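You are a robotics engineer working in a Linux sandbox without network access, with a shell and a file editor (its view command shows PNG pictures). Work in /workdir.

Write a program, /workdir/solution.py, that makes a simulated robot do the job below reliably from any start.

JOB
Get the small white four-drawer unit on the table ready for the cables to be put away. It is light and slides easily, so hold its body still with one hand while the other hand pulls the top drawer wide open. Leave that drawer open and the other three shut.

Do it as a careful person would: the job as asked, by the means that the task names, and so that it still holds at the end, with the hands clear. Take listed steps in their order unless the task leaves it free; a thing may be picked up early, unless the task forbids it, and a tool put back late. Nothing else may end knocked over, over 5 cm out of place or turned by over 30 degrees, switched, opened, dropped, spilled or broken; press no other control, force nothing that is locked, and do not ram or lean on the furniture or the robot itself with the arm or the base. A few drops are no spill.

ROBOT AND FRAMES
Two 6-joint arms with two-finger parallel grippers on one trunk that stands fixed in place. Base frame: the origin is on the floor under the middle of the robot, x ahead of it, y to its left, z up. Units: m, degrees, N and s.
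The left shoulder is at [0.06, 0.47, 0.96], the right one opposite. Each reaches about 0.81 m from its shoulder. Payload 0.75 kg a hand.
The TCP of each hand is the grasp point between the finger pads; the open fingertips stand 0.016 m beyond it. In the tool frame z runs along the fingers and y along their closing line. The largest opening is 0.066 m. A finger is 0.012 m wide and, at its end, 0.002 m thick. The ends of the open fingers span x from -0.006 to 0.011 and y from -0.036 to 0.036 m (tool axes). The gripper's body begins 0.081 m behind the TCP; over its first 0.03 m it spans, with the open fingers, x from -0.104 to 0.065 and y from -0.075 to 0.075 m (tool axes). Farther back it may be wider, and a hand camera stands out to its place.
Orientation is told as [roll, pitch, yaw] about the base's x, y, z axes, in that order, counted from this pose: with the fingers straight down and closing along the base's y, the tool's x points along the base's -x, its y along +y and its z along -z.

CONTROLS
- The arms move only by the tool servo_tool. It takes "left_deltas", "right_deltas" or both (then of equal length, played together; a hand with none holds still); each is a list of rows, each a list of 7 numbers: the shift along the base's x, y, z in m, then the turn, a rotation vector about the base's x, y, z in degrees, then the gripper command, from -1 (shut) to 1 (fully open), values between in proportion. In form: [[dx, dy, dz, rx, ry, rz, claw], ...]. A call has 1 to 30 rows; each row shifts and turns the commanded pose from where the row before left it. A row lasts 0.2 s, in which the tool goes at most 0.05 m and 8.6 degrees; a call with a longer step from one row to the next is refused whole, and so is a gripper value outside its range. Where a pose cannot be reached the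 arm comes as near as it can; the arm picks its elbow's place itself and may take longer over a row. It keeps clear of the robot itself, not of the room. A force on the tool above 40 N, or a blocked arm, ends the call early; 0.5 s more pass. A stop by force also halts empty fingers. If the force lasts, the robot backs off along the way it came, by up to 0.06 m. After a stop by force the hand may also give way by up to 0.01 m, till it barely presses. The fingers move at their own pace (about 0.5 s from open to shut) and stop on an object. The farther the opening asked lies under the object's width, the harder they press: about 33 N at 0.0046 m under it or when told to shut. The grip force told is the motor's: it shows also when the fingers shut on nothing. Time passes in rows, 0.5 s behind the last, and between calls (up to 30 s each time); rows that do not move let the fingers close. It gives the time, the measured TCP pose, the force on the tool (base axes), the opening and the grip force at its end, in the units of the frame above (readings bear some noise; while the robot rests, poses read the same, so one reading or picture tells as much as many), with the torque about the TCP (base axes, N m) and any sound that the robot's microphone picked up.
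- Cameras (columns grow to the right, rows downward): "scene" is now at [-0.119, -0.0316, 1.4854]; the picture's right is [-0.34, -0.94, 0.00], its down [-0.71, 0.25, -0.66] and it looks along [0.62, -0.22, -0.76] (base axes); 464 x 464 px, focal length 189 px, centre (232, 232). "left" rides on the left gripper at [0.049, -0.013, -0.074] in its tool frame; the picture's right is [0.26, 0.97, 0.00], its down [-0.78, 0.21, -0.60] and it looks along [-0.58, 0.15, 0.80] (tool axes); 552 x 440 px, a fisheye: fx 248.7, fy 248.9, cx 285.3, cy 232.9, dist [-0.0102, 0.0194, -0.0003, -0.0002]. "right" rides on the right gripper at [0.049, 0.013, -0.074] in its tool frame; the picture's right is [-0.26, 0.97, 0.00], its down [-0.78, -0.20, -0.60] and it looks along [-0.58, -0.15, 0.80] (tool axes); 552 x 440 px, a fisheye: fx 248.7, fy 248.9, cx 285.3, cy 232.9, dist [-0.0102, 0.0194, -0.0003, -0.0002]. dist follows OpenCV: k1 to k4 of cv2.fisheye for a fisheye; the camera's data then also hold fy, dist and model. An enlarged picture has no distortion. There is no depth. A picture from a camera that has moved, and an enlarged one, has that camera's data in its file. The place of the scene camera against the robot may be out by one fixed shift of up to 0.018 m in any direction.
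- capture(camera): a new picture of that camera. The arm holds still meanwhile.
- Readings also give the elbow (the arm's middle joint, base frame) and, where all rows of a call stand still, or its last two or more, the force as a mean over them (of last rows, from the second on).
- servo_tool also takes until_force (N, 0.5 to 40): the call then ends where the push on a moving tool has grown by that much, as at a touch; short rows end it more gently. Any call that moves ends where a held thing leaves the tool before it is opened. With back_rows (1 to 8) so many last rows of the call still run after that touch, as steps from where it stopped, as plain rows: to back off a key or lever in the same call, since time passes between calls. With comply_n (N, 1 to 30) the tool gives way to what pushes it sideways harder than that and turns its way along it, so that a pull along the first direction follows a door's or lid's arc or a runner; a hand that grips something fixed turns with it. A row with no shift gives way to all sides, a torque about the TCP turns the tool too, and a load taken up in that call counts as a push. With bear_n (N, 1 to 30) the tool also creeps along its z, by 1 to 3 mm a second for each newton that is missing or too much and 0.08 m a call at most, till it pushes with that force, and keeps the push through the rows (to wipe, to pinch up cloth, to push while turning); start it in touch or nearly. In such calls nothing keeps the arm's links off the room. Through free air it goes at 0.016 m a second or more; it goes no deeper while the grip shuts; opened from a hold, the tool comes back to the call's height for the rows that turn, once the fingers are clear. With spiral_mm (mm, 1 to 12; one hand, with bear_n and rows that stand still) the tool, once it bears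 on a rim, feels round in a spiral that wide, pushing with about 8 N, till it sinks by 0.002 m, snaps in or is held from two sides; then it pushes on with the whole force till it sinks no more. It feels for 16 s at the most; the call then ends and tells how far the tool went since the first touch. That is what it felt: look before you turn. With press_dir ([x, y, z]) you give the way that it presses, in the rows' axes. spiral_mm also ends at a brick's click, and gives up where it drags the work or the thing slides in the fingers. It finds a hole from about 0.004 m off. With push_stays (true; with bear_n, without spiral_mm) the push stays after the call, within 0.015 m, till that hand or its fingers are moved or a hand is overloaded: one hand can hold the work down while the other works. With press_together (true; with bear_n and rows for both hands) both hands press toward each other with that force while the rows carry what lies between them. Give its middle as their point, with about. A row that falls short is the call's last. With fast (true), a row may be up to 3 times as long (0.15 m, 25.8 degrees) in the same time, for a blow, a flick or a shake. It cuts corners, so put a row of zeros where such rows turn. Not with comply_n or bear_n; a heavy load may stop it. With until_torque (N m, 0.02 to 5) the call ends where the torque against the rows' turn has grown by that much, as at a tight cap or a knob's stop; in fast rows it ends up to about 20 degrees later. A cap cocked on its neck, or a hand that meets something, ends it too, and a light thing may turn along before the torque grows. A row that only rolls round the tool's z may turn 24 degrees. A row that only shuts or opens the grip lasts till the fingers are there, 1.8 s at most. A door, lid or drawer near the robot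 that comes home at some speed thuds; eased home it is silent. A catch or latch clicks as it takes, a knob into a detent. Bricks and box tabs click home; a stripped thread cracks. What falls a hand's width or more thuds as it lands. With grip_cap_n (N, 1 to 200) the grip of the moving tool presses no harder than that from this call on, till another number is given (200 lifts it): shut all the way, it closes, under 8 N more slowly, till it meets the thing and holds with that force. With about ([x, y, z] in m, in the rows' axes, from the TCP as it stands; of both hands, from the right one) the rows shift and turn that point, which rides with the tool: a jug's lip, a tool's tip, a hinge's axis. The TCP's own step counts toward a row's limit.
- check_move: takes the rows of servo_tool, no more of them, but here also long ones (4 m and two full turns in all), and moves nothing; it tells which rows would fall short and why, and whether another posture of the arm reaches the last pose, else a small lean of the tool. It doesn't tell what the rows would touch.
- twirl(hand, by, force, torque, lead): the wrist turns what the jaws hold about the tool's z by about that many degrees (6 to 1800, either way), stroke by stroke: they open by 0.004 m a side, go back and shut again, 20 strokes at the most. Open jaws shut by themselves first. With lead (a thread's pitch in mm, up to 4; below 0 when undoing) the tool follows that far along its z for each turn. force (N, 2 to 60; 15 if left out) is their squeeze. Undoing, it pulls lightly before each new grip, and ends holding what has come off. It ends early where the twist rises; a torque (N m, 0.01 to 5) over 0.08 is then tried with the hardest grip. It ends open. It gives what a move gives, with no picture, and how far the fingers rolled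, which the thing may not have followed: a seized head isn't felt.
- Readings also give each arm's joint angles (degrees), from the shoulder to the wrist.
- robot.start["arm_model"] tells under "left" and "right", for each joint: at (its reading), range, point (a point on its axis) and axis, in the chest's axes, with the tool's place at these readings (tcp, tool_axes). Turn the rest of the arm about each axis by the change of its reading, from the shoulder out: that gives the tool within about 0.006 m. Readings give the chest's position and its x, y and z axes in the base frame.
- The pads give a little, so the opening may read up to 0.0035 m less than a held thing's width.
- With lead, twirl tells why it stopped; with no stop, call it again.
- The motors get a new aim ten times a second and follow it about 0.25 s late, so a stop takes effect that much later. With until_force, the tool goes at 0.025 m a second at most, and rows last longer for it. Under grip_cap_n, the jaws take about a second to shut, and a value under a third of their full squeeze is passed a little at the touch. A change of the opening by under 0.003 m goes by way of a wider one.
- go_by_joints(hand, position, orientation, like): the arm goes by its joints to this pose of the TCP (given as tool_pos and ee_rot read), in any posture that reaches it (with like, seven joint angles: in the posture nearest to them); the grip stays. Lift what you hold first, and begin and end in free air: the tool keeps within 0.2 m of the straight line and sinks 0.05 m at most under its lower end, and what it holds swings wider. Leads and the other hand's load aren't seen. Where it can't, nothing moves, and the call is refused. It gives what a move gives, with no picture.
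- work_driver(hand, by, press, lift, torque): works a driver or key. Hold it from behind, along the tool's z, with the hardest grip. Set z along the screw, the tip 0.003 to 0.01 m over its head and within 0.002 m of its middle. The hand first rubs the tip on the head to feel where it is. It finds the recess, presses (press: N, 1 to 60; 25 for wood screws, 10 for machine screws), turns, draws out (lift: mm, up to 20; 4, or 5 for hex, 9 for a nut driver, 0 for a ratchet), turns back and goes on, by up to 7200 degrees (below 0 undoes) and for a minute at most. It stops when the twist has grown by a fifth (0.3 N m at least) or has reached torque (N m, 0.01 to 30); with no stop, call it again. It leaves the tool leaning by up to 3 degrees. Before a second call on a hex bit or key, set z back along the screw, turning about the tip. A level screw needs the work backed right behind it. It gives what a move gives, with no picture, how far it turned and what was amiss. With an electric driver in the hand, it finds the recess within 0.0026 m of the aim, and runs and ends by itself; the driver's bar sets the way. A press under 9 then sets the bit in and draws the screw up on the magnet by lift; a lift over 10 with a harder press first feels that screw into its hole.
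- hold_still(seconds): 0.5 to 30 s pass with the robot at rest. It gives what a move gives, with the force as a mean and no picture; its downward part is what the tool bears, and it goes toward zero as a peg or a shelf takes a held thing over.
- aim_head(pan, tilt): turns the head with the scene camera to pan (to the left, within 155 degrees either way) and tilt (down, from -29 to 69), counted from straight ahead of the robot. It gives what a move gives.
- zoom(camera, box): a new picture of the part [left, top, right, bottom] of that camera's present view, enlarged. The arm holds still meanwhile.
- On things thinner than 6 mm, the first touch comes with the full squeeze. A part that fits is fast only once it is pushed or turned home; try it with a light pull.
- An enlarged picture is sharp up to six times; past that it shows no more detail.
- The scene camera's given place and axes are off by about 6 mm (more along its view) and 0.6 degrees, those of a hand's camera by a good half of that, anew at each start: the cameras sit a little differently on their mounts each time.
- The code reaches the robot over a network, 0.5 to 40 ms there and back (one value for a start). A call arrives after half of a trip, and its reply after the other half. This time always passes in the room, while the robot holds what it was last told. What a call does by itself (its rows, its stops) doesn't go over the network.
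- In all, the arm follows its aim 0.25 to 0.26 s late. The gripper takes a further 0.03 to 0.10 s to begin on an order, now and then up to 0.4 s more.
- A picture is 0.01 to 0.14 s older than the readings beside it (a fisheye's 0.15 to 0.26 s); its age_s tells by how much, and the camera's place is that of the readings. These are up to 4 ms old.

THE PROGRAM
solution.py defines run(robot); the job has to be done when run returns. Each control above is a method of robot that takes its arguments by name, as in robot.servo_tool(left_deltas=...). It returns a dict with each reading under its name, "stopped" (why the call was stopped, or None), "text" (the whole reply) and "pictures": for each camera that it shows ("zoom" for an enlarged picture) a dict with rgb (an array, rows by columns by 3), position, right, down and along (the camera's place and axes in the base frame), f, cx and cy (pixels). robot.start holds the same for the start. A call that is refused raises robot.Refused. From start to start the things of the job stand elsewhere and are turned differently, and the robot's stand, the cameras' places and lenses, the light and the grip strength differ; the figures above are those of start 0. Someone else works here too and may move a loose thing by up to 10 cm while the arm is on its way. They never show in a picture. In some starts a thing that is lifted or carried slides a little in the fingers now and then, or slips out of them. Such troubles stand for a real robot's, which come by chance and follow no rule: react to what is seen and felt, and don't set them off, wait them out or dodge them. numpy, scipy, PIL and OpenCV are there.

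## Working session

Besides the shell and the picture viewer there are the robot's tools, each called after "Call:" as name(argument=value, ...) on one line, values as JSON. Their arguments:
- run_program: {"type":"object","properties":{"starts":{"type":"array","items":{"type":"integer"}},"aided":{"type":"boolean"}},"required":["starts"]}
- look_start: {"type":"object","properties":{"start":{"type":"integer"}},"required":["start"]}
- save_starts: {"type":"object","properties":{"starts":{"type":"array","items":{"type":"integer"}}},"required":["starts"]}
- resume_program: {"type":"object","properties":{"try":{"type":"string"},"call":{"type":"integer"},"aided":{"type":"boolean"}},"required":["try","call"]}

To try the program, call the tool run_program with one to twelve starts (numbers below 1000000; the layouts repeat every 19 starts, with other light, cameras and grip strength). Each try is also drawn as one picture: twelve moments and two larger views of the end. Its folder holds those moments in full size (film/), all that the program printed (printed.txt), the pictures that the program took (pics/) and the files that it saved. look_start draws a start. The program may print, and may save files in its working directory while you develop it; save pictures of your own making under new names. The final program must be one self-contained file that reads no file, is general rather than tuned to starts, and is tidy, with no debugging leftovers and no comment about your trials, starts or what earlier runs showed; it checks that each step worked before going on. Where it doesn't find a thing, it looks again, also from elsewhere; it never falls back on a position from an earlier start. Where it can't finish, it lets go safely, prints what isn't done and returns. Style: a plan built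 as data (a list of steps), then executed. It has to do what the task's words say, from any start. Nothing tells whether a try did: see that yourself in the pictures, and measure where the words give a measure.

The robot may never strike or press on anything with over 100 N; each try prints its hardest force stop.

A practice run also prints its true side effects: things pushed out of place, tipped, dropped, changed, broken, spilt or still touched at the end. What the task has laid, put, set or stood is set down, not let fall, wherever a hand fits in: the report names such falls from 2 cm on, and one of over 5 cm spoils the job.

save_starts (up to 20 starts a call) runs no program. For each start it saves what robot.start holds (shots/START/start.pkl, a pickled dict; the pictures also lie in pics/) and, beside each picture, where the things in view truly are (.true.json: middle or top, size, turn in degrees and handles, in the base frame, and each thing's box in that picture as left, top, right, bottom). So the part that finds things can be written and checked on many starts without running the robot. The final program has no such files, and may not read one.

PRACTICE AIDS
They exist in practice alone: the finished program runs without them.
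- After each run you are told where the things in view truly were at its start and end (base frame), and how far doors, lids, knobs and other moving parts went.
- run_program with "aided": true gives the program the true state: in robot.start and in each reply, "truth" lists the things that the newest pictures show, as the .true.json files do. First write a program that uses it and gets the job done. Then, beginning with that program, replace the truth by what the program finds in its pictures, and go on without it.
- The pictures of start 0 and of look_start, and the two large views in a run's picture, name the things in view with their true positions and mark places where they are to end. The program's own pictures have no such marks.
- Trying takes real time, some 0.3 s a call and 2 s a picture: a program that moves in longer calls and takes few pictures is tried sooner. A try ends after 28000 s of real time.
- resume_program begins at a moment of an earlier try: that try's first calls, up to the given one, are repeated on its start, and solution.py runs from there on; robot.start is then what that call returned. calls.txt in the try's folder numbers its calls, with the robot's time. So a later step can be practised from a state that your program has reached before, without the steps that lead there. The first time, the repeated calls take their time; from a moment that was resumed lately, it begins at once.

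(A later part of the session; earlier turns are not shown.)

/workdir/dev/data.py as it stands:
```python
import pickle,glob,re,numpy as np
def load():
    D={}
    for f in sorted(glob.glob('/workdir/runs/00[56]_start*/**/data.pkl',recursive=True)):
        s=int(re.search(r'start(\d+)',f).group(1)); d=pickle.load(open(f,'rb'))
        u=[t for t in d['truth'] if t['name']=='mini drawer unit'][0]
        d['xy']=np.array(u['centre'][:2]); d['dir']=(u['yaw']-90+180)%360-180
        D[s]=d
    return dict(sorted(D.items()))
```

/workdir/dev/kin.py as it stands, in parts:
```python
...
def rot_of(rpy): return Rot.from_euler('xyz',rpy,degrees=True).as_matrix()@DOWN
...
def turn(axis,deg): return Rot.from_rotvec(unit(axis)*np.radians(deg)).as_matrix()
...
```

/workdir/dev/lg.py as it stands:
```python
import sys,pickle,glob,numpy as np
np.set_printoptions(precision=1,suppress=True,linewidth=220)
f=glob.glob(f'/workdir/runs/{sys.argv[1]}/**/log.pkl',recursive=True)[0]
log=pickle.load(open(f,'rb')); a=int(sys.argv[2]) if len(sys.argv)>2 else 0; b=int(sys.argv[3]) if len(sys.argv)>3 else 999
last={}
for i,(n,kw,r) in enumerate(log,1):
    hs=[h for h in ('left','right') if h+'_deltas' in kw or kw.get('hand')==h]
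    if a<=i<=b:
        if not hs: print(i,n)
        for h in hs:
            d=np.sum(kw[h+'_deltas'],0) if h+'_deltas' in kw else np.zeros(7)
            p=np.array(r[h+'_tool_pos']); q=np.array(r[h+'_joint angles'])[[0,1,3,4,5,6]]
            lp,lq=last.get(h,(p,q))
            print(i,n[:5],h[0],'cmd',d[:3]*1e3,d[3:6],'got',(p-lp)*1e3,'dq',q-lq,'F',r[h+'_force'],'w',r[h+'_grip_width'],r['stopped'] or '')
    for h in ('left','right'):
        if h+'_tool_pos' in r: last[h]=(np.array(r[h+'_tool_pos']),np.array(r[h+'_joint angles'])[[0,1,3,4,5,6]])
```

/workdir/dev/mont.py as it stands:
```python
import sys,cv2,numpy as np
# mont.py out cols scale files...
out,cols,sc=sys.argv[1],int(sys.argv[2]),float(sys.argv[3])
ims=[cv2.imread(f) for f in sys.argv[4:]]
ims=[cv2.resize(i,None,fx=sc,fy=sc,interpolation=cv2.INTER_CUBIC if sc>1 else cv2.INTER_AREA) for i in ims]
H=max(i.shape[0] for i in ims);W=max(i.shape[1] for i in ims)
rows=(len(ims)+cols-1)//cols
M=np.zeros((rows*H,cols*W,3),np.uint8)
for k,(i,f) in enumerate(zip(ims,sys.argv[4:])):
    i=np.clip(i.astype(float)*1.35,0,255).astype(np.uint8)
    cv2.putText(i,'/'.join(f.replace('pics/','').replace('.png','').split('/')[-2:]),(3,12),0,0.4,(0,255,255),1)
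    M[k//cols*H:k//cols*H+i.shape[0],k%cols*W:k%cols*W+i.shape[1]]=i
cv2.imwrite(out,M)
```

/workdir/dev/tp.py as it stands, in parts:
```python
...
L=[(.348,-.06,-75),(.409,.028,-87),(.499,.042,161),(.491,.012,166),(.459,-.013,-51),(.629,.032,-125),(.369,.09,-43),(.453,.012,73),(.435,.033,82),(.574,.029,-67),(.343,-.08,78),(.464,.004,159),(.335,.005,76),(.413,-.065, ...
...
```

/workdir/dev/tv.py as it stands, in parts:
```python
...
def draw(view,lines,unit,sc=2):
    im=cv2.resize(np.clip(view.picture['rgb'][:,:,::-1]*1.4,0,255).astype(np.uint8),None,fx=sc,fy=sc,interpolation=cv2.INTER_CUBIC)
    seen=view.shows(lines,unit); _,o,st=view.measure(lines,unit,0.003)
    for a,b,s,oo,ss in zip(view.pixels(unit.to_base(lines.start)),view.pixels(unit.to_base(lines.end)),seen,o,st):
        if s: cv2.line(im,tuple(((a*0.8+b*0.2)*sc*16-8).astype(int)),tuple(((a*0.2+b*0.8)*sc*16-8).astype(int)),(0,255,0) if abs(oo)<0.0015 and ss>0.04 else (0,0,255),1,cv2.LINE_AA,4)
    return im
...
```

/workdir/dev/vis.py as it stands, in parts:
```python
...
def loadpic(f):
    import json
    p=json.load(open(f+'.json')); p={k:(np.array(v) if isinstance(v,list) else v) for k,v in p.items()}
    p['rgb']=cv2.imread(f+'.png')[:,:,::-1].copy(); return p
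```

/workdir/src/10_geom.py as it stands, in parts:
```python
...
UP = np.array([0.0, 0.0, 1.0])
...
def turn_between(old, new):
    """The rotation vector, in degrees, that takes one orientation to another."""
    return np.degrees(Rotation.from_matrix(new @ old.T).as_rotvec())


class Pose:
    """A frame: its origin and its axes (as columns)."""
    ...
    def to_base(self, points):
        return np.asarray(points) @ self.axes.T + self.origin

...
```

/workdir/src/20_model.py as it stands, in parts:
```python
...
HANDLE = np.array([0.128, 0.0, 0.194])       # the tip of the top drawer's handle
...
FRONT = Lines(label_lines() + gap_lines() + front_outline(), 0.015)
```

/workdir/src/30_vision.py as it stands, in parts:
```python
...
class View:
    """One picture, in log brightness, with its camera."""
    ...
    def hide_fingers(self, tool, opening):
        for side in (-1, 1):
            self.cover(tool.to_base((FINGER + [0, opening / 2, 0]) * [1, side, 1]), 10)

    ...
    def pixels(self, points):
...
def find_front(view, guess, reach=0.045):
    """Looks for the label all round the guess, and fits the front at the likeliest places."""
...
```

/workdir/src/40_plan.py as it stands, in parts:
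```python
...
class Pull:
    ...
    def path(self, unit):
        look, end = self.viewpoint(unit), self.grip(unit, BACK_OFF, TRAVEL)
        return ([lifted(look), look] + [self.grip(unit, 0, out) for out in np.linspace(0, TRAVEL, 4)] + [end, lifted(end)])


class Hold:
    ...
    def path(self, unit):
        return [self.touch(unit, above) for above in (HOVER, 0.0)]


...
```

Call:
run_program(starts=[1,4,16,5])

```text
start 1: the program ran to its end; ended at 76 s after 61 calls; force stops 0; side effects: none; picture: runs/009_start1/film.png
truly, at the start (base frame, m): mini drawer unit middle [0.409, 0.028, 0.864], turned 3.0 degrees; top mini drawer middle [0.41, 0.009, 0.927], slid to 0.0 (shut 0.0, open 0.15); second mini drawer middle [0.41, 0.009, 0.874], slid to 0.0 (shut 0.0, open 0.15); third mini drawer middle [0.41, 0.009, 0.822], slid to 0.0 (shut 0.0, open 0.15); bottom mini drawer middle [0.41, 0.009, 0.769], slid to 0.0 (shut 0.0, open 0.15)
truly, at the end (base frame, m): mini drawer unit middle [0.408, 0.032, 0.864], turned 2.0 degrees; top mini drawer middle [0.413, -0.122, 0.927], slid to 0.1347 (shut 0.0, open 0.15)
truly, parts that move: top mini drawer slides from 0 (shut) to 150 (open) mm: 0 at the start, 0 to 134.9 on the way, 134.7 at the end; second mini drawer slides from 0 (shut) to 150 (open) mm: 0 at the start, 0 to 0.8 on the way, 0.1 at the end; third mini drawer slides from 0 (shut) to 150 (open) mm: 0 at the start, 0 to 1.4 on the way, 0.1 at the end; bottom mini drawer slides from 0 (shut) to 150 (open) mm: 0 at the start, 0 to 2.1 on the way, 0.2 at the end
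unit [0.402 0.014 0.75 ] -86.9 0.89 right 0 1 (-0.04, 0) 15
seen [ -4.08    7.556 153.333] [ 0.413 -0.097  0.954] [-0.3  1.2 -0.2] 0.92
held [ 0.002 -0.004  0.008] [8.7, -10.7, 21.8] clock: 29.5
left_tool_pos: [0.4029, 0.0698, 0.9959]
left_ee_rot: [-0.1, -17.1, -49.7]
left_force: [8.7, -10.7, 21.8]
left_mean force: [5.98, -7.51, 15.77]
left_still pressing with: 12
left_ft_torque: [0.4, 0.36, -0.03]
left_grip_width: 0.0
left_finger_force: 24.5
left_joint angles: [49.3, 22.5, 0.0,
seen [ -5.275   8.536 153.817] [ 0.414 -0.097  0.954] [-1.3  1.1 -0.8] 0.96
seen [ 0.255  1.419 65.198] [ 0.413 -0.096  0.951] [-1.2  0.9 -2.1] 0.92
seen [-1.633  1.512 33.423] [ 0.414 -0.097  0.95 ] [-0.1  1.  -2.5] 0.91
seen [-1.779  2.21   5.56 ] [ 0.416 -0.097  0.949] [ 1.3  1.3 -2.2] 0.87
grip 0.0102 [9.4, -4.4, -1.0]
seen [-3.248  2.691  7.866] [ 0.415 -0.093  0.951] [ 1.9  1.6 -0.8] 0.97
pull [ 0.021 -0.004 -0.002] 0.0096 [-6.378 13.466 -3.5  ] [4.7, -5.7, 21.4]
pull [ 0.049 -0.004 -0.001] 0.0096 [-6.422 12.667 -2.8  ] [4.1, -3.7, 19.8]
pull [ 0.077 -0.005 -0.001] 0.0096 [-5.    11.188 -3.2  ] [4.1, -3.9, 20.3]
pull [ 0.106 -0.006 -0.001] 0.0096 [-3.143 12.189 -6.4  ] [2.4, -2.1, 19.3]
pull [ 0.134 -0.006 -0.001] 0.0096 [-3.083 13.287 -7.1  ] [4.4, -4.2, 21.1]

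start 4: the program ran to its end; ended at 69 s after 47 calls; force stops 0; side effects: none; picture: runs/009_start4/film.png
truly, at the start (base frame, m): mini drawer unit middle [0.459, -0.013, 0.864], turned 39.0 degrees; top mini drawer middle [0.471, -0.027, 0.927], slid to 0.0 (shut 0.0, open 0.15); second mini drawer middle [0.471, -0.027, 0.874], slid to 0.0 (shut 0.0, open 0.15); third mini drawer middle [0.471, -0.027, 0.822], slid to 0.0 (shut 0.0, open 0.15); bottom mini drawer middle [0.471, -0.027, 0.769], slid to 0.0 (shut 0.0, open 0.15); beige cable middle [0.594, 0.216, 0.753]; thick white cable usb-a plug middle [0.619, 0.219, 0.754], turned -88.0 degrees; beige cable usb-c plug middle [0.577, 0.303, 0.753], turned -104.0 degrees; black phone middle [0.644, -0.23, 0.754], turned 82.0 degrees
truly, at the end (base frame, m): mini drawer unit middle [0.456, -0.01, 0.864], turned 39.0 degrees; top mini drawer middle [0.468, -0.025, 0.927], slid to 0.0 (shut 0.0, open 0.15); grey cable middle [0.489, 0.429, 0.753]
truly, parts that move: top mini drawer slides from 0 (shut) to 150 (open) mm: 0 at the start, 0 to 0 on the way, 0 at the end; second mini drawer slides from 0 (shut) to 150 (open) mm: 0 at the start, 0 to 0 on the way, 0 at the end; third mini drawer slides from 0 (shut) to 150 (open) mm: 0 at the start, 0 to 0.2 on the way, 0.1 at the end; bottom mini drawer slides from 0 (shut) to 150 (open) mm: 0 at the start, 0 to 0.2 on the way, 0 at the end; station power switch turns from -12 (shut) to 12 (open) degrees: -12 at the start, -12 to -12 on the way, -12 at the end
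unit [ 0.461 -0.021  0.75 ] -50.6 0.87 right -45 -1 (-0.04, 0) 30
seen [-94.558  10.477 115.052] [ 0.524 -0.107  0.934] [-0.8 -1.9  0.1] 0.90
held [ 0.003 -0.008  0.004] [7.2, -7.8, 16.8] clock: 29.5
left_tool_pos: [0.4154, 0.0216, 0.9895]
left_ee_rot: [0.1, -33.1, -51.8]
left_force: [7.2, -7.8, 16.8]
left_mean force: [5.66, -6.34, 13.36]
left_still pressing with: 12
left_ft_torque: [0.25, 0.26, 0.02]
left_grip_width: 0.0
left_finger_force: 25.9
left_joint angles: [51.6, 22.3, 0.0, 7
seen [-89.849   8.23  113.059] [ 0.527 -0.109  0.934] [-1.4 -2.3  0.4] 0.96
seen [  9.63  -11.447  59.811] [ 0.521 -0.12   0.941] [-0.7 -2.7 -1.2] 0.88
seen [13.692 -4.104 42.675] [ 0.519 -0.119  0.942] [-0.5 -3.  -3.2] 0.82
seen [24.716 -3.522 24.648] [ 0.531 -0.108  0.942] [ 0.4 -1.9 -1.1] 0.85
grip 0.0001 [-1.2, -1.6, -4.5]
seen [24.721 -1.202 24.24 ] [ 0.531 -0.108  0.942] [ 0.4 -1.9 -1.1] 0.00
pull [ 0.023 -0.001  0.01 ] 0.0001 [ -8.001 -13.225   4.5  ] [3.3, -4.2, 19.3]
pull [0.052 0.    0.012] 0.0001 [ -8.27  -14.815   4.9  ] [2.6, -2.5, 18.9]
pull [0.081 0.    0.011] 0.0001 [ -9.17  -14.336   4.9  ] [2.3, -2.7, 19.1]
pull [0.11  0.001 0.011] 0.0001 [-10.768 -14.707   5.5  ] [0.7, -2.7, 19.3]
pull [0.138 0.    0.011] 0.0001 [-12.294 -14.36    4.   ] [0.6, -1.9, 18.3]

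start 16: the program ran to its end; ended at 74 s after 55 calls; force stops 0; side effects: none; picture: runs/009_start16/film.png
truly, at the start (base frame, m): mini drawer unit middle [0.404, 0.057, 0.864], turned -91.0 degrees; top mini drawer middle [0.385, 0.057, 0.927], slid to 0.0 (shut 0.0, open 0.15); second mini drawer middle [0.385, 0.057, 0.874], slid to 0.0 (shut 0.0, open 0.15); third mini drawer middle [0.385, 0.057, 0.822], slid to 0.0 (shut 0.0, open 0.15); bottom mini drawer middle [0.385, 0.057, 0.769], slid to 0.0 (shut 0.0, open 0.15); beige cable usb-a plug middle [0.504, 0.338, 0.754], turned 132.0 degrees; beige cable middle [0.594, 0.266, 0.753]; beige cable usb-c plug middle [0.577, 0.353, 0.753], turned -104.0 degrees; thick white cable usb-a plug middle [0.619, 0.269, 0.754], turned -88.0 degrees; thick white cable usb-c plug middle [0.597, 0.38, 0.753], turned -42.0 degrees; grey cable middle [0.489, 0.479, 0.753]; ivory cable middle [0.552, 0.447, 0.752]; thick white cable middle [0.654, 0.284, 0.754]; ivory cable usb-a plug middle [0.639, 0.348, 0.754], turned -106.0 degrees
truly, at the end (base frame, m): mini drawer unit middle [0.403, 0.056, 0.864], turned -90.0 degrees; top mini drawer middle [0.235, 0.057, 0.927], slid to 0.1496 (shut 0.0, open 0.15); grey cable middle [0.489, 0.479, 0.753]; beige cable usb-a plug middle [0.504, 0.338, 0.754], turned 132.0 degrees
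truly, parts that move: top mini drawer slides from 0 (shut) to 150 (open) mm: 0 at the start, 0 to 149.6 on the way, 149.6 at the end; second mini drawer slides from 0 (shut) to 150 (open) mm: 0 at the start, 0 to 1.5 on the way, 1.5 at the end; third mini drawer slides from 0 (shut) to 150 (open) mm: 0 at the start, 0 to 3.3 on the way, 3.3 at the end; bottom mini drawer slides from 0 (shut) to 150 (open) mm: 0 at the start, 0 to 5.1 on the way, 5.1 at the end
unit [0.393 0.067 0.75 ] 179.0 0.93 left -35 -1 (0, 0) 40
seen [-61.211   1.49  126.449] [0.272 0.061 0.941] [-1.5  0.9 -0.1] 0.86
held [0.003 0.006 0.013] [4.8, 8.8, 16.5] clock: 28.9
left_tool_pos: [0.1336, 0.0867, 0.9418]
left_ee_rot: [-90.0, -0.7, 53.5]
left_force: [0.2, -1.2, 5.6]
left_mean force: [-0.14, -1.47, 5.2]
left_ft_torque: [0.19, 0.16, 0.01]
left_grip_width: 0.0663
left_finger_force: 0.0
left_joint angles: [108.3, 21.0, 0.0, 136.4, -107.0, 83.1, -112.3]

seen [-66.873   2.422 127.009] [0.275 0.065 0.94 ] [-1.3 -1.   0.5] 0.77
seen [ 9.256 -7.253 69.963] [0.278 0.067 0.943] [-1.5  1.3  0.9] 0.97
seen [12.144 -2.94  37.78 ] [0.279 0.067 0.942] [-1.4  0.9 -1.2] 0.94
seen [10.038  0.384  7.307] [0.279 0.068 0.942] [-1.5  2.5 -0.3] 1.00
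grip 0.0219 [-2.9, 5.3, 24.7]
seen [10.368  6.46   7.09 ] [0.279 0.068 0.942] [-1.5  2.8  0.3] 1.00
pull [ 0.023  0.    -0.   ] 0.022 [-4.032  7.531 26.5  ] [2.8, 5.0, 16.1]
pull [0.053 0.    0.   ] 0.0222 [-3.21   6.245 27.2  ] [0.9, 3.6, 15.5]
pull [ 0.085  0.001 -0.001] 0.0226 [-1.71   6.271 28.5  ] [-2.0, -0.8, 15.8]
pull [ 0.119  0.002 -0.003] 0.0225 [-3.538 -3.562 34.   ] [-2.6, -1.3, 17.0]
pull [ 0.148  0.001 -0.006] 0.0226 [-5.44  -3.496 34.3  ] [-4.7, -0.9, 16.2]

start 5: the program ran to its end; ended at 68 s after 48 calls; force stops 0; side effects: none; picture: runs/009_start5/film.png
truly, at the start (base frame, m): mini drawer unit middle [0.629, 0.032, 0.864], turned -35.0 degrees; top mini drawer middle [0.618, 0.017, 0.927], slid to 0.0 (shut 0.0, open 0.15); second mini drawer middle [0.618, 0.017, 0.874], slid to 0.0 (shut 0.0, open 0.15); third mini drawer middle [0.618, 0.017, 0.822], slid to 0.0 (shut 0.0, open 0.15); beige cable usb-a plug middle [0.503, 0.338, 0.754], turned 132.0 degrees; beige cable middle [0.594, 0.266, 0.753]; bottom mini drawer middle [0.618, 0.017, 0.769], slid to 0.0 (shut 0.0, open 0.15); black phone middle [0.644, -0.18, 0.754], turned 82.0 degrees; thick white cable usb-a plug middle [0.619, 0.269, 0.754], turned -88.0 degrees; blue phone middle [0.653, -0.27, 0.754], turned 94.0 degrees; beige cable usb-c plug middle [0.577, 0.353, 0.753], turned -104.0 degrees; power bank middle [0.637, -0.377, 0.757], turned 88.0 degrees
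truly, at the end (base frame, m): mini drawer unit middle [0.629, 0.033, 0.864], turned -35.0 degrees; top mini drawer middle [0.537, -0.098, 0.927], slid to 0.1408 (shut 0.0, open 0.15); grey cable middle [0.489, 0.479, 0.753]
truly, parts that move: top mini drawer slides from 0 (shut) to 150 (open) mm: 0 at the start, 0 to 140.8 on the way, 140.8 at the end; second mini drawer slides from 0 (shut) to 150 (open) mm: 0 at the start, 0 to 0.1 on the way, 0.1 at the end; third mini drawer slides from 0 (shut) to 150 (open) mm: 0 at the start, 0 to 0 on the way, 0 at the end; bottom mini drawer slides from 0 (shut) to 150 (open) mm: 0 at the start, 0 to 0.1 on the way, 0.1 at the end; station power switch turns from -12 (shut) to 12 (open) degrees: -12 at the start, -12 to -12 on the way, -12 at the end
unit [0.647 0.03  0.75 ] -125.5 0.84 right 0 -1 (-0.02, -0.03) 48
seen [ 14.148  -9.537 120.309] [ 0.575 -0.093  0.951] [ 0.9  0.3 -1.2] 0.90
held [ 0.003 -0.004  0.017] [20.9, -15.1, 18.4] clock: 30.1
left_tool_pos: [0.6302, 0.048, 0.9999]
left_ee_rot: [0.3, -51.3, -37.0]
left_force: [20.9, -15.1, 18.4]
left_mean force: [19.16, -14.21, 15.53]
left_still pressing with: 12
left_ft_torque: [0.25, 0.32, 0.04]
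left_grip_width: 0.0
left_finger_force: 25.1
left_joint angles: [36.5, 44.8, 0.0
seen [ 13.418 -11.468 120.876] [ 0.575 -0.093  0.95 ] [ 0.6  0.6 -1.9] 0.92
seen [-4.811 -3.657 63.698] [ 0.571 -0.092  0.951] [ 1.1  0.7 -1.5] 0.95
seen [-0.717 -4.199 36.617] [ 0.57  -0.09   0.951] [ 0.9  1.  -2.1] 0.94
seen [-4.654 -4.623  2.783] [ 0.566 -0.088  0.952] [ 1.3  0.4 -4.3] 0.92
grip 0.0104 [-3.5, -4.1, 1.3]
seen [-4.293 -6.305  2.489] [ 0.566 -0.088  0.952] [ 1.3  0.4 -4.3] 0.00
pull [ 0.024  0.    -0.   ] 0.0103 [-12.897   6.036   0.6  ] [15.0, -10.1, 19.4]
pull [ 0.054  0.    -0.001] 0.0101 [-12.711   5.431   0.3  ] [11.6, -7.6, 18.7]
pull [ 0.083  0.    -0.   ] 0.0102 [-11.246   6.476  -0.2  ] [20.9, -15.1, 21.5]
pull [ 0.111  0.    -0.001] 0.0102 [-10.932   6.208  -0.9  ] [17.4, -12.2, 20.3]
pull [ 0.14   0.    -0.001] 0.0101 [-10.211   6.231  -0.6  ] [14.1, -11.1, 19.7]
```

```bash
cd /workdir && python3 dev/lg.py 009_start4 9 36; python3 dev/lg.py 009_start16 15 46; python3 dev/mont.py dev/m2.png 4 0.9 $(ls runs/009_start4/pics/*_right.png | sed -n 3,6p) $(ls runs/009_start16/pics/*_left.png | sed -n '4,7p')
```

```text
9 servo r cmd [  -0.9   -2.1 -187.3] [ 0.1 -1.2  0.2] got [  -2.8   -1.8 -183.9] dq [ -0.2  13.2  12.1   3.8  -1.9 -27.5] F [4.9, -0.1, 3.6] w 0.0662 
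10 hold_still
11 capture
12 servo l cmd [ 112.2 -420.7  -87.5] [-12.9 -28.8 -50. ] got [ 110.  -415.8  -92.6] dq [ 47.1  40.3 -25.4  -0.6 -45.   -4.3] F [-12.3, 15.9, -6.6] w 0.0 
13 servo l cmd [  2.2  -4.9 -39.9] [-0.1 -0.5 -0.3] got [  3.4  -9.5 -32.3] dq [ 0.4  1.4  4.4 -0.3 -7.2 -0.1] F [4.8, -3.3, 6.9] w 0.0 
14 servo l cmd [0. 0. 0.] [0. 0. 0.] got [  2.   -3.3 -29. ] dq [ 0.1  0.5  5.6  0.  -8.2 -0.1] F [7.2, -7.8, 16.8] w 0.0 
15 hold_still
16 capture
17 servo r cmd [-100.7   51.   -11.8] [-0.9 -2.  -0.1] got [-99.9  47.8 -23.6] dq [  7.3 -11.5  29.6   7.8   3.9 -19.9] F [15.3, 2.6, -10.1] w 0.032 
18 servo r cmd [-0.8  3.2 11.8] [ 0.  -1.2  0.3] got [-0.1  3.3 10.7] dq [ 0.4 -1.5  0.1 -0.1  0.6  0.5] F [10.9, 1.3, -9.4] w 0.032 
19 hold_still
20 capture
21 servo r cmd [-4.7 19.9  6.8] [ 1.  -0.8 -1.3] got [-4.9 19.2  6.5] dq [ 2.7 -0.9  0.7  3.3  1.7 -1.4] F [17.3, 3.3, -8.7] w 0.032 
22 hold_still
23 capture
24 servo r cmd [ 1.7 32.2  0.6] [ 0.5 -0.2 -2.5] got [ 1.3 30.6  0.1] dq [ 4.4  0.  -0.1  6.   4.9 -1.7] F [2.1, -2.0, -5.3] w 0.032 
25 hold_still
26 capture
27 servo r cmd [0. 0. 0.] [0. 0. 0.] got [0.  0.4 1.8] dq [ 0.  -0.1 -0.1  0.  -0.2 -0.1] F [-1.2, -1.6, -4.5] w 0.0001 
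28 hold_still
29 capture
30 servo r cmd [ 18.3 -22.3   0. ] [0. 0. 0.] got [ 14.2 -18.4  10.2] dq [-2.9  0.  -2.4 -3.  -1.7  1.9] F [-15.3, -2.2, 4.5] w 0.0001 
31 servo r cmd [ 18.3 -22.3   0. ] [0. 0. 0.] got [ 19.2 -21.7   1.6] dq [-3.3  1.6 -3.6 -3.  -1.7  2.6] F [-16.7, -3.0, 4.9] w 0.0001 
32 servo r cmd [ 18.3 -22.3   0. ] [0. 0. 0.] got [ 18.3 -22.8  -1.2] dq [-3.2  2.1 -4.  -2.8 -1.9  2.6] F [-16.9, -2.0, 4.9] w 0.0001 
33 servo r cmd [ 18.3 -22.3   0. ] [0. 0. 0.] got [ 18.7 -21.9   0.5] dq [-2.9  2.2 -4.7 -2.5 -1.7  2.9] F [-18.2, -1.0, 5.5] w 0.0001 
34 servo r cmd [ 18.3 -22.3   0. ] [0. 0. 0.] got [ 17.4 -22.2  -0.6] dq [-2.8  2.5 -4.9 -2.2 -1.9  2.9] F [-18.9, 0.4, 4.0] w 0.0001 
35 hold_still
36 capture
15 hold_still
16 capture
17 servo l cmd [92.9 28.  -6.6] [-1.9 -0.6  1. ] got [90.8 26.1 -7.2] dq [-18.6  -0.1   7.5 -18.1  -0.4  10.4] F [-1.6, -6.0, 3.4] w 0.0318 
18 servo l cmd [2.1 1.9 0.6] [-0.  -0.1 -0.1] got [ 2.4  2.  -0.8] dq [-0.6  0.   0.4 -0.7  0.   0.1] F [-2.0, -6.6, -1.1] w 0.0318 
19 hold_still
20 capture
21 servo l cmd [ 26.6 -15.9   5.7] [-0.6  2.4  0.4] got [ 26.4 -11.2  -4.5] dq [-5.9  0.  -2.7 -4.8 -5.3 -0.4] F [-2.3, 4.2, -10.4] w 0.0318 
22 servo l cmd [ 0.2 -4.7 10.2] [-1.2 -0.1  0.2] got [ 1.6 -5.1  9.7] dq [ 0.  -1.3 -1.2  0.8 -0.8 -1.2] F [0.6, 4.7, -11.8] w 0.0318 
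23 hold_still
24 capture
25 servo l cmd [ 24.4 -16.6  -0.3] [-0.2 -0.5 -2.4] got [ 22.8 -16.9  10.4] dq [-5.5  0.1 -3.1 -7.5 -2.8  0.9] F [-3.6, 11.0, 6.3] w 0.0318 
26 servo l cmd [  1.6   0.3 -10.7] [ 1.5 -0.  -0.1] got [ 1.7 -1.5 -5.9] dq [-0.7  1.2 -0.1 -1.7  0.4  0.4] F [-4.1, 8.2, 9.6] w 0.0324 
27 servo l cmd [-0.1  1.8 -4.8] [0.9 0.5 0.7] got [ 0.1  0.5 -0.3] dq [ 0.3  0.1 -0.2  0.9  0.1 -0.6] F [-0.7, 7.3, 10.3] w 0.0332 
28 servo l cmd [-0.2  1.3 -4.5] [0.6 0.6 0.1] got [ 0.   0.  -0.4] dq [ 0.1  0.   0.   0.2 -0.1  0. ] F [-1.3, 7.4, 16.2] w 0.034 
29 servo l cmd [-0.2  1.3 -4.1] [ 0.5  0.5 -0. ] got [-0.1  0.2  0. ] dq [0.  0.  0.  0.  0.  0.2] F [0.2, 4.1, 16.4] w 0.0339 
30 servo l cmd [-0.1  1.1 -4.1] [ 0.7  0.4 -0. ] got [ 0.  -0.1 -0.5] dq [ 0.   0.   0.   0.1 -0.1  0. ] F [-1.9, 3.2, 14.3] w 0.0348 
31 servo l cmd [-0.1  1.2 -3.6] [ 0.6  0.2 -0. ] got [0.1 0.1 0. ] dq [ 0.   0.   0.   0.  -0.1  0. ] F [-2.8, 2.9, 16.8] w 0.0347 
32 servo l cmd [-0.2  1.1 -3.6] [ 0.6  0.2 -0.1] got [ 0.1 -0.3 -0.2] dq [-0.1  0.   0.  -0.3  0.   0.2] F [-2.3, -2.6, 21.6] w 0.035 
33 hold_still
34 capture
35 servo l cmd [0. 0. 0.] [0. 0. 0.] got [ 0.1 -0.3  5.9] dq [ 0.  -0.4 -0.1 -0.2  0.8 -0.5] F [-2.9, 5.3, 24.7] w 0.0219 
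36 hold_still
37 capture
38 servo l cmd [-28.8   0.5   0. ] [0. 0. 0.] got [-23.4   0.3  -0.1] dq [ 5.2 -0.2  0.6  5.8  1.8 -1. ] F [3.9, -7.6, 26.5] w 0.022 
39 servo l cmd [-28.8   0.5   0. ] [0. 0. 0.] got [-29.5   0.4   0.1] dq [ 6.3 -0.3  0.5  6.2  1.8 -1.2] F [3.1, -6.3, 27.2] w 0.0222 
40 servo l cmd [-28.8   0.5   0. ] [0. 0. 0.] got [-32.   -0.4  -1.2] dq [ 6.5 -0.1  0.1  5.7  1.5 -1. ] F [1.6, -6.3, 28.5] w 0.0226 
41 servo l cmd [-28.8   0.5   0. ] [0. 0. 0.] got [-34.4  -0.3  -2.1] dq [ 6.7  0.1 -0.2  5.3  1.  -1.6] F [3.6, 3.5, 34.0] w 0.0225 
42 servo l cmd [-28.8   0.5   0. ] [0. 0. 0.] got [-29.1   1.4  -2.2] dq [ 6.   0.4 -1.2  5.9  1.1 -1.8] F [5.5, 3.4, 34.3] w 0.0226 
43 hold_still
44 capture
45 servo l cmd [0. 0. 0.] [0. 0. 0.] got [ 1.   2.2 -6.4] dq [0.1 1.  0.  1.  0.  0.9] F [-1.2, 0.9, 27.1] w 0.0347 
46 servo l cmd [-39.4  30.8   0.6] [0. 0. 0.] got [-35.6  35.  -20.5] dq [10.   1.2  2.8 11.   1.9  1.1] F [-0.9, -5.9, 0.0] w 0.0318 
```

View /workdir/dev/m2.png

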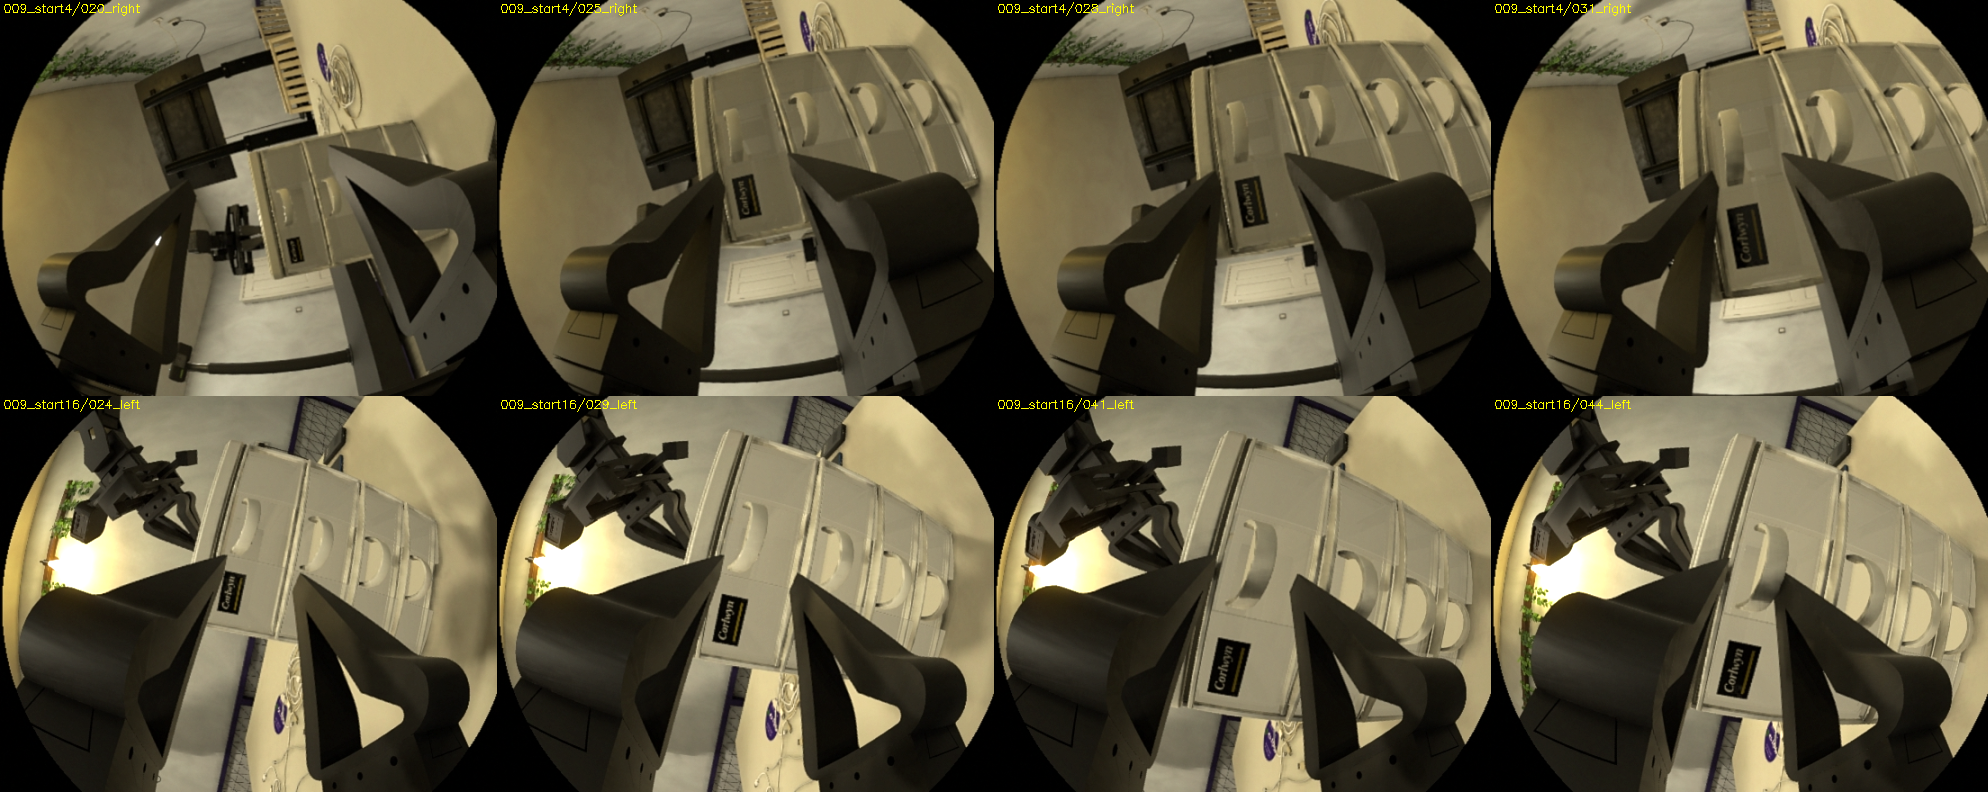

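```bash
cd /workdir && cat > dev/hd.py <<'EOF'
import sys,time,glob,re,os,json; sys.path.insert(0,'dev')
from tv import *
from vis import loadpic
from tp import L
from kin import rot_of
def shots(run):
    """hand pictures of a debug run with readings"""
    log=pickle.load(open(glob.glob(f'runs/{run}/**/log.pkl',recursive=True)[0],'rb'))
    s=int(re.search(r'start(\d+)',run).group(1)); x,y,d=L[s%19]; unit=Pose([x,y,.75],turn(UP*d))
    out=[]; now={}; k={'left':1,'right':1}
    for i,(n,kw,r) in enumerate(log,1):
        now.update(r)
        if n=='capture' and kw['camera']!='scene':
            h=kw['camera']; f=sorted(glob.glob(f'runs/{run}/pics/*_{h}.png'))[k[h]][:-4]; k[h]+=1
            tool=Pose(now[h+'_tool_pos'],rot_of(now[h+'_ee_rot'])); out.append(dict(f=f,hand=h,tool=tool,w=now[h+'_grip_width'],unit=unit,call=i))
    return out
def view_of(s):
    v=View(loadpic(s['f'])); v.hide_fingers(s['tool'],s['w']); return v
if __name__=='__main__':
    ims=[]
    for run in sys.argv[1:]:
        for s in shots(run)[1:5]:
            v=view_of(s); u,q=find_front(v,s['unit'],0.03)
            print(s['f'],(u.to_base(HANDLE)-s['unit'].to_base(HANDLE))@s['unit'].axes*1000,turn_between(s['unit'].axes,u.axes)@s['unit'].axes,'%.2f'%q)
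            im=draw(v,FRONT,u,1.5); cv2.circle(im,tuple((v.pixels(u.to_base(HANDLE))*1.5).astype(int)),3,(255,0,255),-1)
            ims.append(im[:520,160:760])
    cv2.imwrite('dev/m.png',np.vstack([np.hstack(ims[i:i+4]) for i in range(0,len(ims),4)]))
EOF
python3 dev/hd.py 009_start4 009_start16 009_start1; python3 dev/lg.py 009_start1 28 50
```

```text
runs/009_start4/pics/020_right [-10.  -7. -10.] [ 1. -2.  1.] 0.98
runs/009_start4/pics/025_right [-8. -6. -4.] [1. 1. 1.] 0.89
runs/009_start4/pics/028_right [-8. -5. -2.] [ 2. -1.  2.] 0.92
runs/009_start4/pics/031_right [-8. -4. -2.] [ 2.  0. -1.] 0.91
runs/009_start16/pics/020_left [ 0. -6. -4.] [1. 1. 0.] 0.90
runs/009_start16/pics/024_left [ 1. -6. -2.] [ 1.  2. -0.] 0.92
runs/009_start16/pics/029_left [-3. -8. -2.] [ 1. -1. -1.] 0.94
runs/009_start16/pics/041_left [-2. -8. -2.] [ 1. -2. -0.] 1.00
runs/009_start1/pics/020_right [-2. -2. 10.] [-1. -1. -0.] 0.96
runs/009_start1/pics/029_right [-1. -2.  7.] [-1.  1. -2.] 0.95
runs/009_start1/pics/038_right [-2. -1.  6.] [-1.  1. -2.] 0.94
runs/009_start1/pics/048_right [-0.  3.  7.] [-1.  2.  0.] 0.81
28 servo r cmd [-1.3 -0.9 -5.1] [-0.1  0.7  0.2] got [ 0.1 -0.2 -1.8] dq [ 0.   0.2  0.   0.  -0.1 -0.1] F [-4.9, -2.5, 4.6] w 0.0321 
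29 servo r cmd [-1.4 -0.7 -3.3] [-0.   0.6  0.2] got [-0.3  0.1 -1.1] dq [0.  0.2 0.  0.  0.  0. ] F [2.8, 1.6, 4.9] w 0.0321 
30 servo r cmd [-1.1 -0.8 -2.2] [0.1 0.5 0.2] got [-1.9 -0.1 -1.4] dq [ 0.   0.1  0.1 -0.3  0.4  0.3] F [1.5, 2.4, 4.5] w 0.0321 
31 hold_still
32 capture
33 servo r cmd [ 0.9 28.5 -2.2] [ 1.2 -0.  -0.7] got [-1.5 25.9 -4.4] dq [ 3.7  2.3 -1.8  4.5 -1.3 -0.6] F [-11.4, -6.0, 4.6] w 0.0321 
34 servo r cmd [2.4 2.6 2.2] [-0.2 -0.9 -0.2] got [2.6 0.7 0.1] dq [ 0.   0.1 -0.4  0.2 -0.3 -0.4] F [-14.0, -10.9, 4.2] w 0.032 
35 servo r cmd [-0.2  1.9  2.1] [-0.1 -0.3  0.2] got [ 2.8  0.7 -1.1] dq [ 0.   0.1 -0.4 -0.2 -0.7 -0.1] F [-9.9, -11.8, 2.4] w 0.0319 
36 servo r cmd [-3.   1.2  3.2] [0.4 0.1 0.5] got [ 0.1  0.1 -0.1] dq [ 0.   0.   0.   0.  -0.1  0.4] F [-3.8, -7.4, -0.8] w 0.0321 
37 servo r cmd [-3.1  1.1  3.3] [ 0.5 -0.2  0.5] got [-0.2  0.   0.4] dq [0.  0.  0.  0.  0.1 0.1] F [-0.3, -7.3, -2.8] w 0.0316 
38 servo r cmd [-2.9  1.1  2.9] [ 0.4 -0.3  0.5] got [-0.6  0.2  1.5] dq [ 0.1  0.   0.   0.3  0.5 -0.4] F [11.2, -5.4, -5.6] w 0.0316 
39 servo r cmd [-2.3  0.9  1.4] [-0.1 -0.1  0.3] got [-1.   0.2  0.9] dq [ 0.   0.   0.1 -0.1  0.2  0. ] F [9.6, -5.6, -6.1] w 0.0317 
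40 hold_still
41 capture
42 servo r cmd [0. 0. 0.] [0. 0. 0.] got [-2.9  2.   1. ] dq [ 0.4 -0.3  0.1 -0.1 -0.1  1.1] F [9.4, -4.4, -1.0] w 0.0102 
43 hold_still
44 capture
45 servo r cmd [  1.6 -28.8   0. ] [0. 0. 0.] got [ -2.4 -21.1  -1.8] dq [-2.8 -0.7  2.1 -2.5  2.6  0.1] F [13.1, 7.1, -3.5] w 0.0096 
46 servo r cmd [  1.6 -28.8   0. ] [0. 0. 0.] got [  0.6 -28.    0.3] dq [-4.  -0.8  2.1 -3.2  2.8 -0.4] F [12.3, 7.1, -2.8] w 0.0096 
47 servo r cmd [  1.6 -28.8   0. ] [0. 0. 0.] got [  0.7 -28.4   0.1] dq [-4.3 -0.8  1.6 -3.7  2.7 -0.2] F [10.9, 5.6, -3.2] w 0.0096 
48 servo r cmd [  1.6 -28.8   0. ] [0. 0. 0.] got [  0.7 -29.1   0.1] dq [-4.5 -0.5  1.  -4.   2.8  0. ] F [12.0, 3.8, -6.4] w 0.0096 
49 servo r cmd [  1.6 -28.8   0. ] [0. 0. 0.] got [  1.5 -27.8   0.1] dq [-4.3 -0.1  0.5 -3.6  2.6 -0.1] F [13.1, 3.8, -7.1] w 0.0096 
50 hold_still
```

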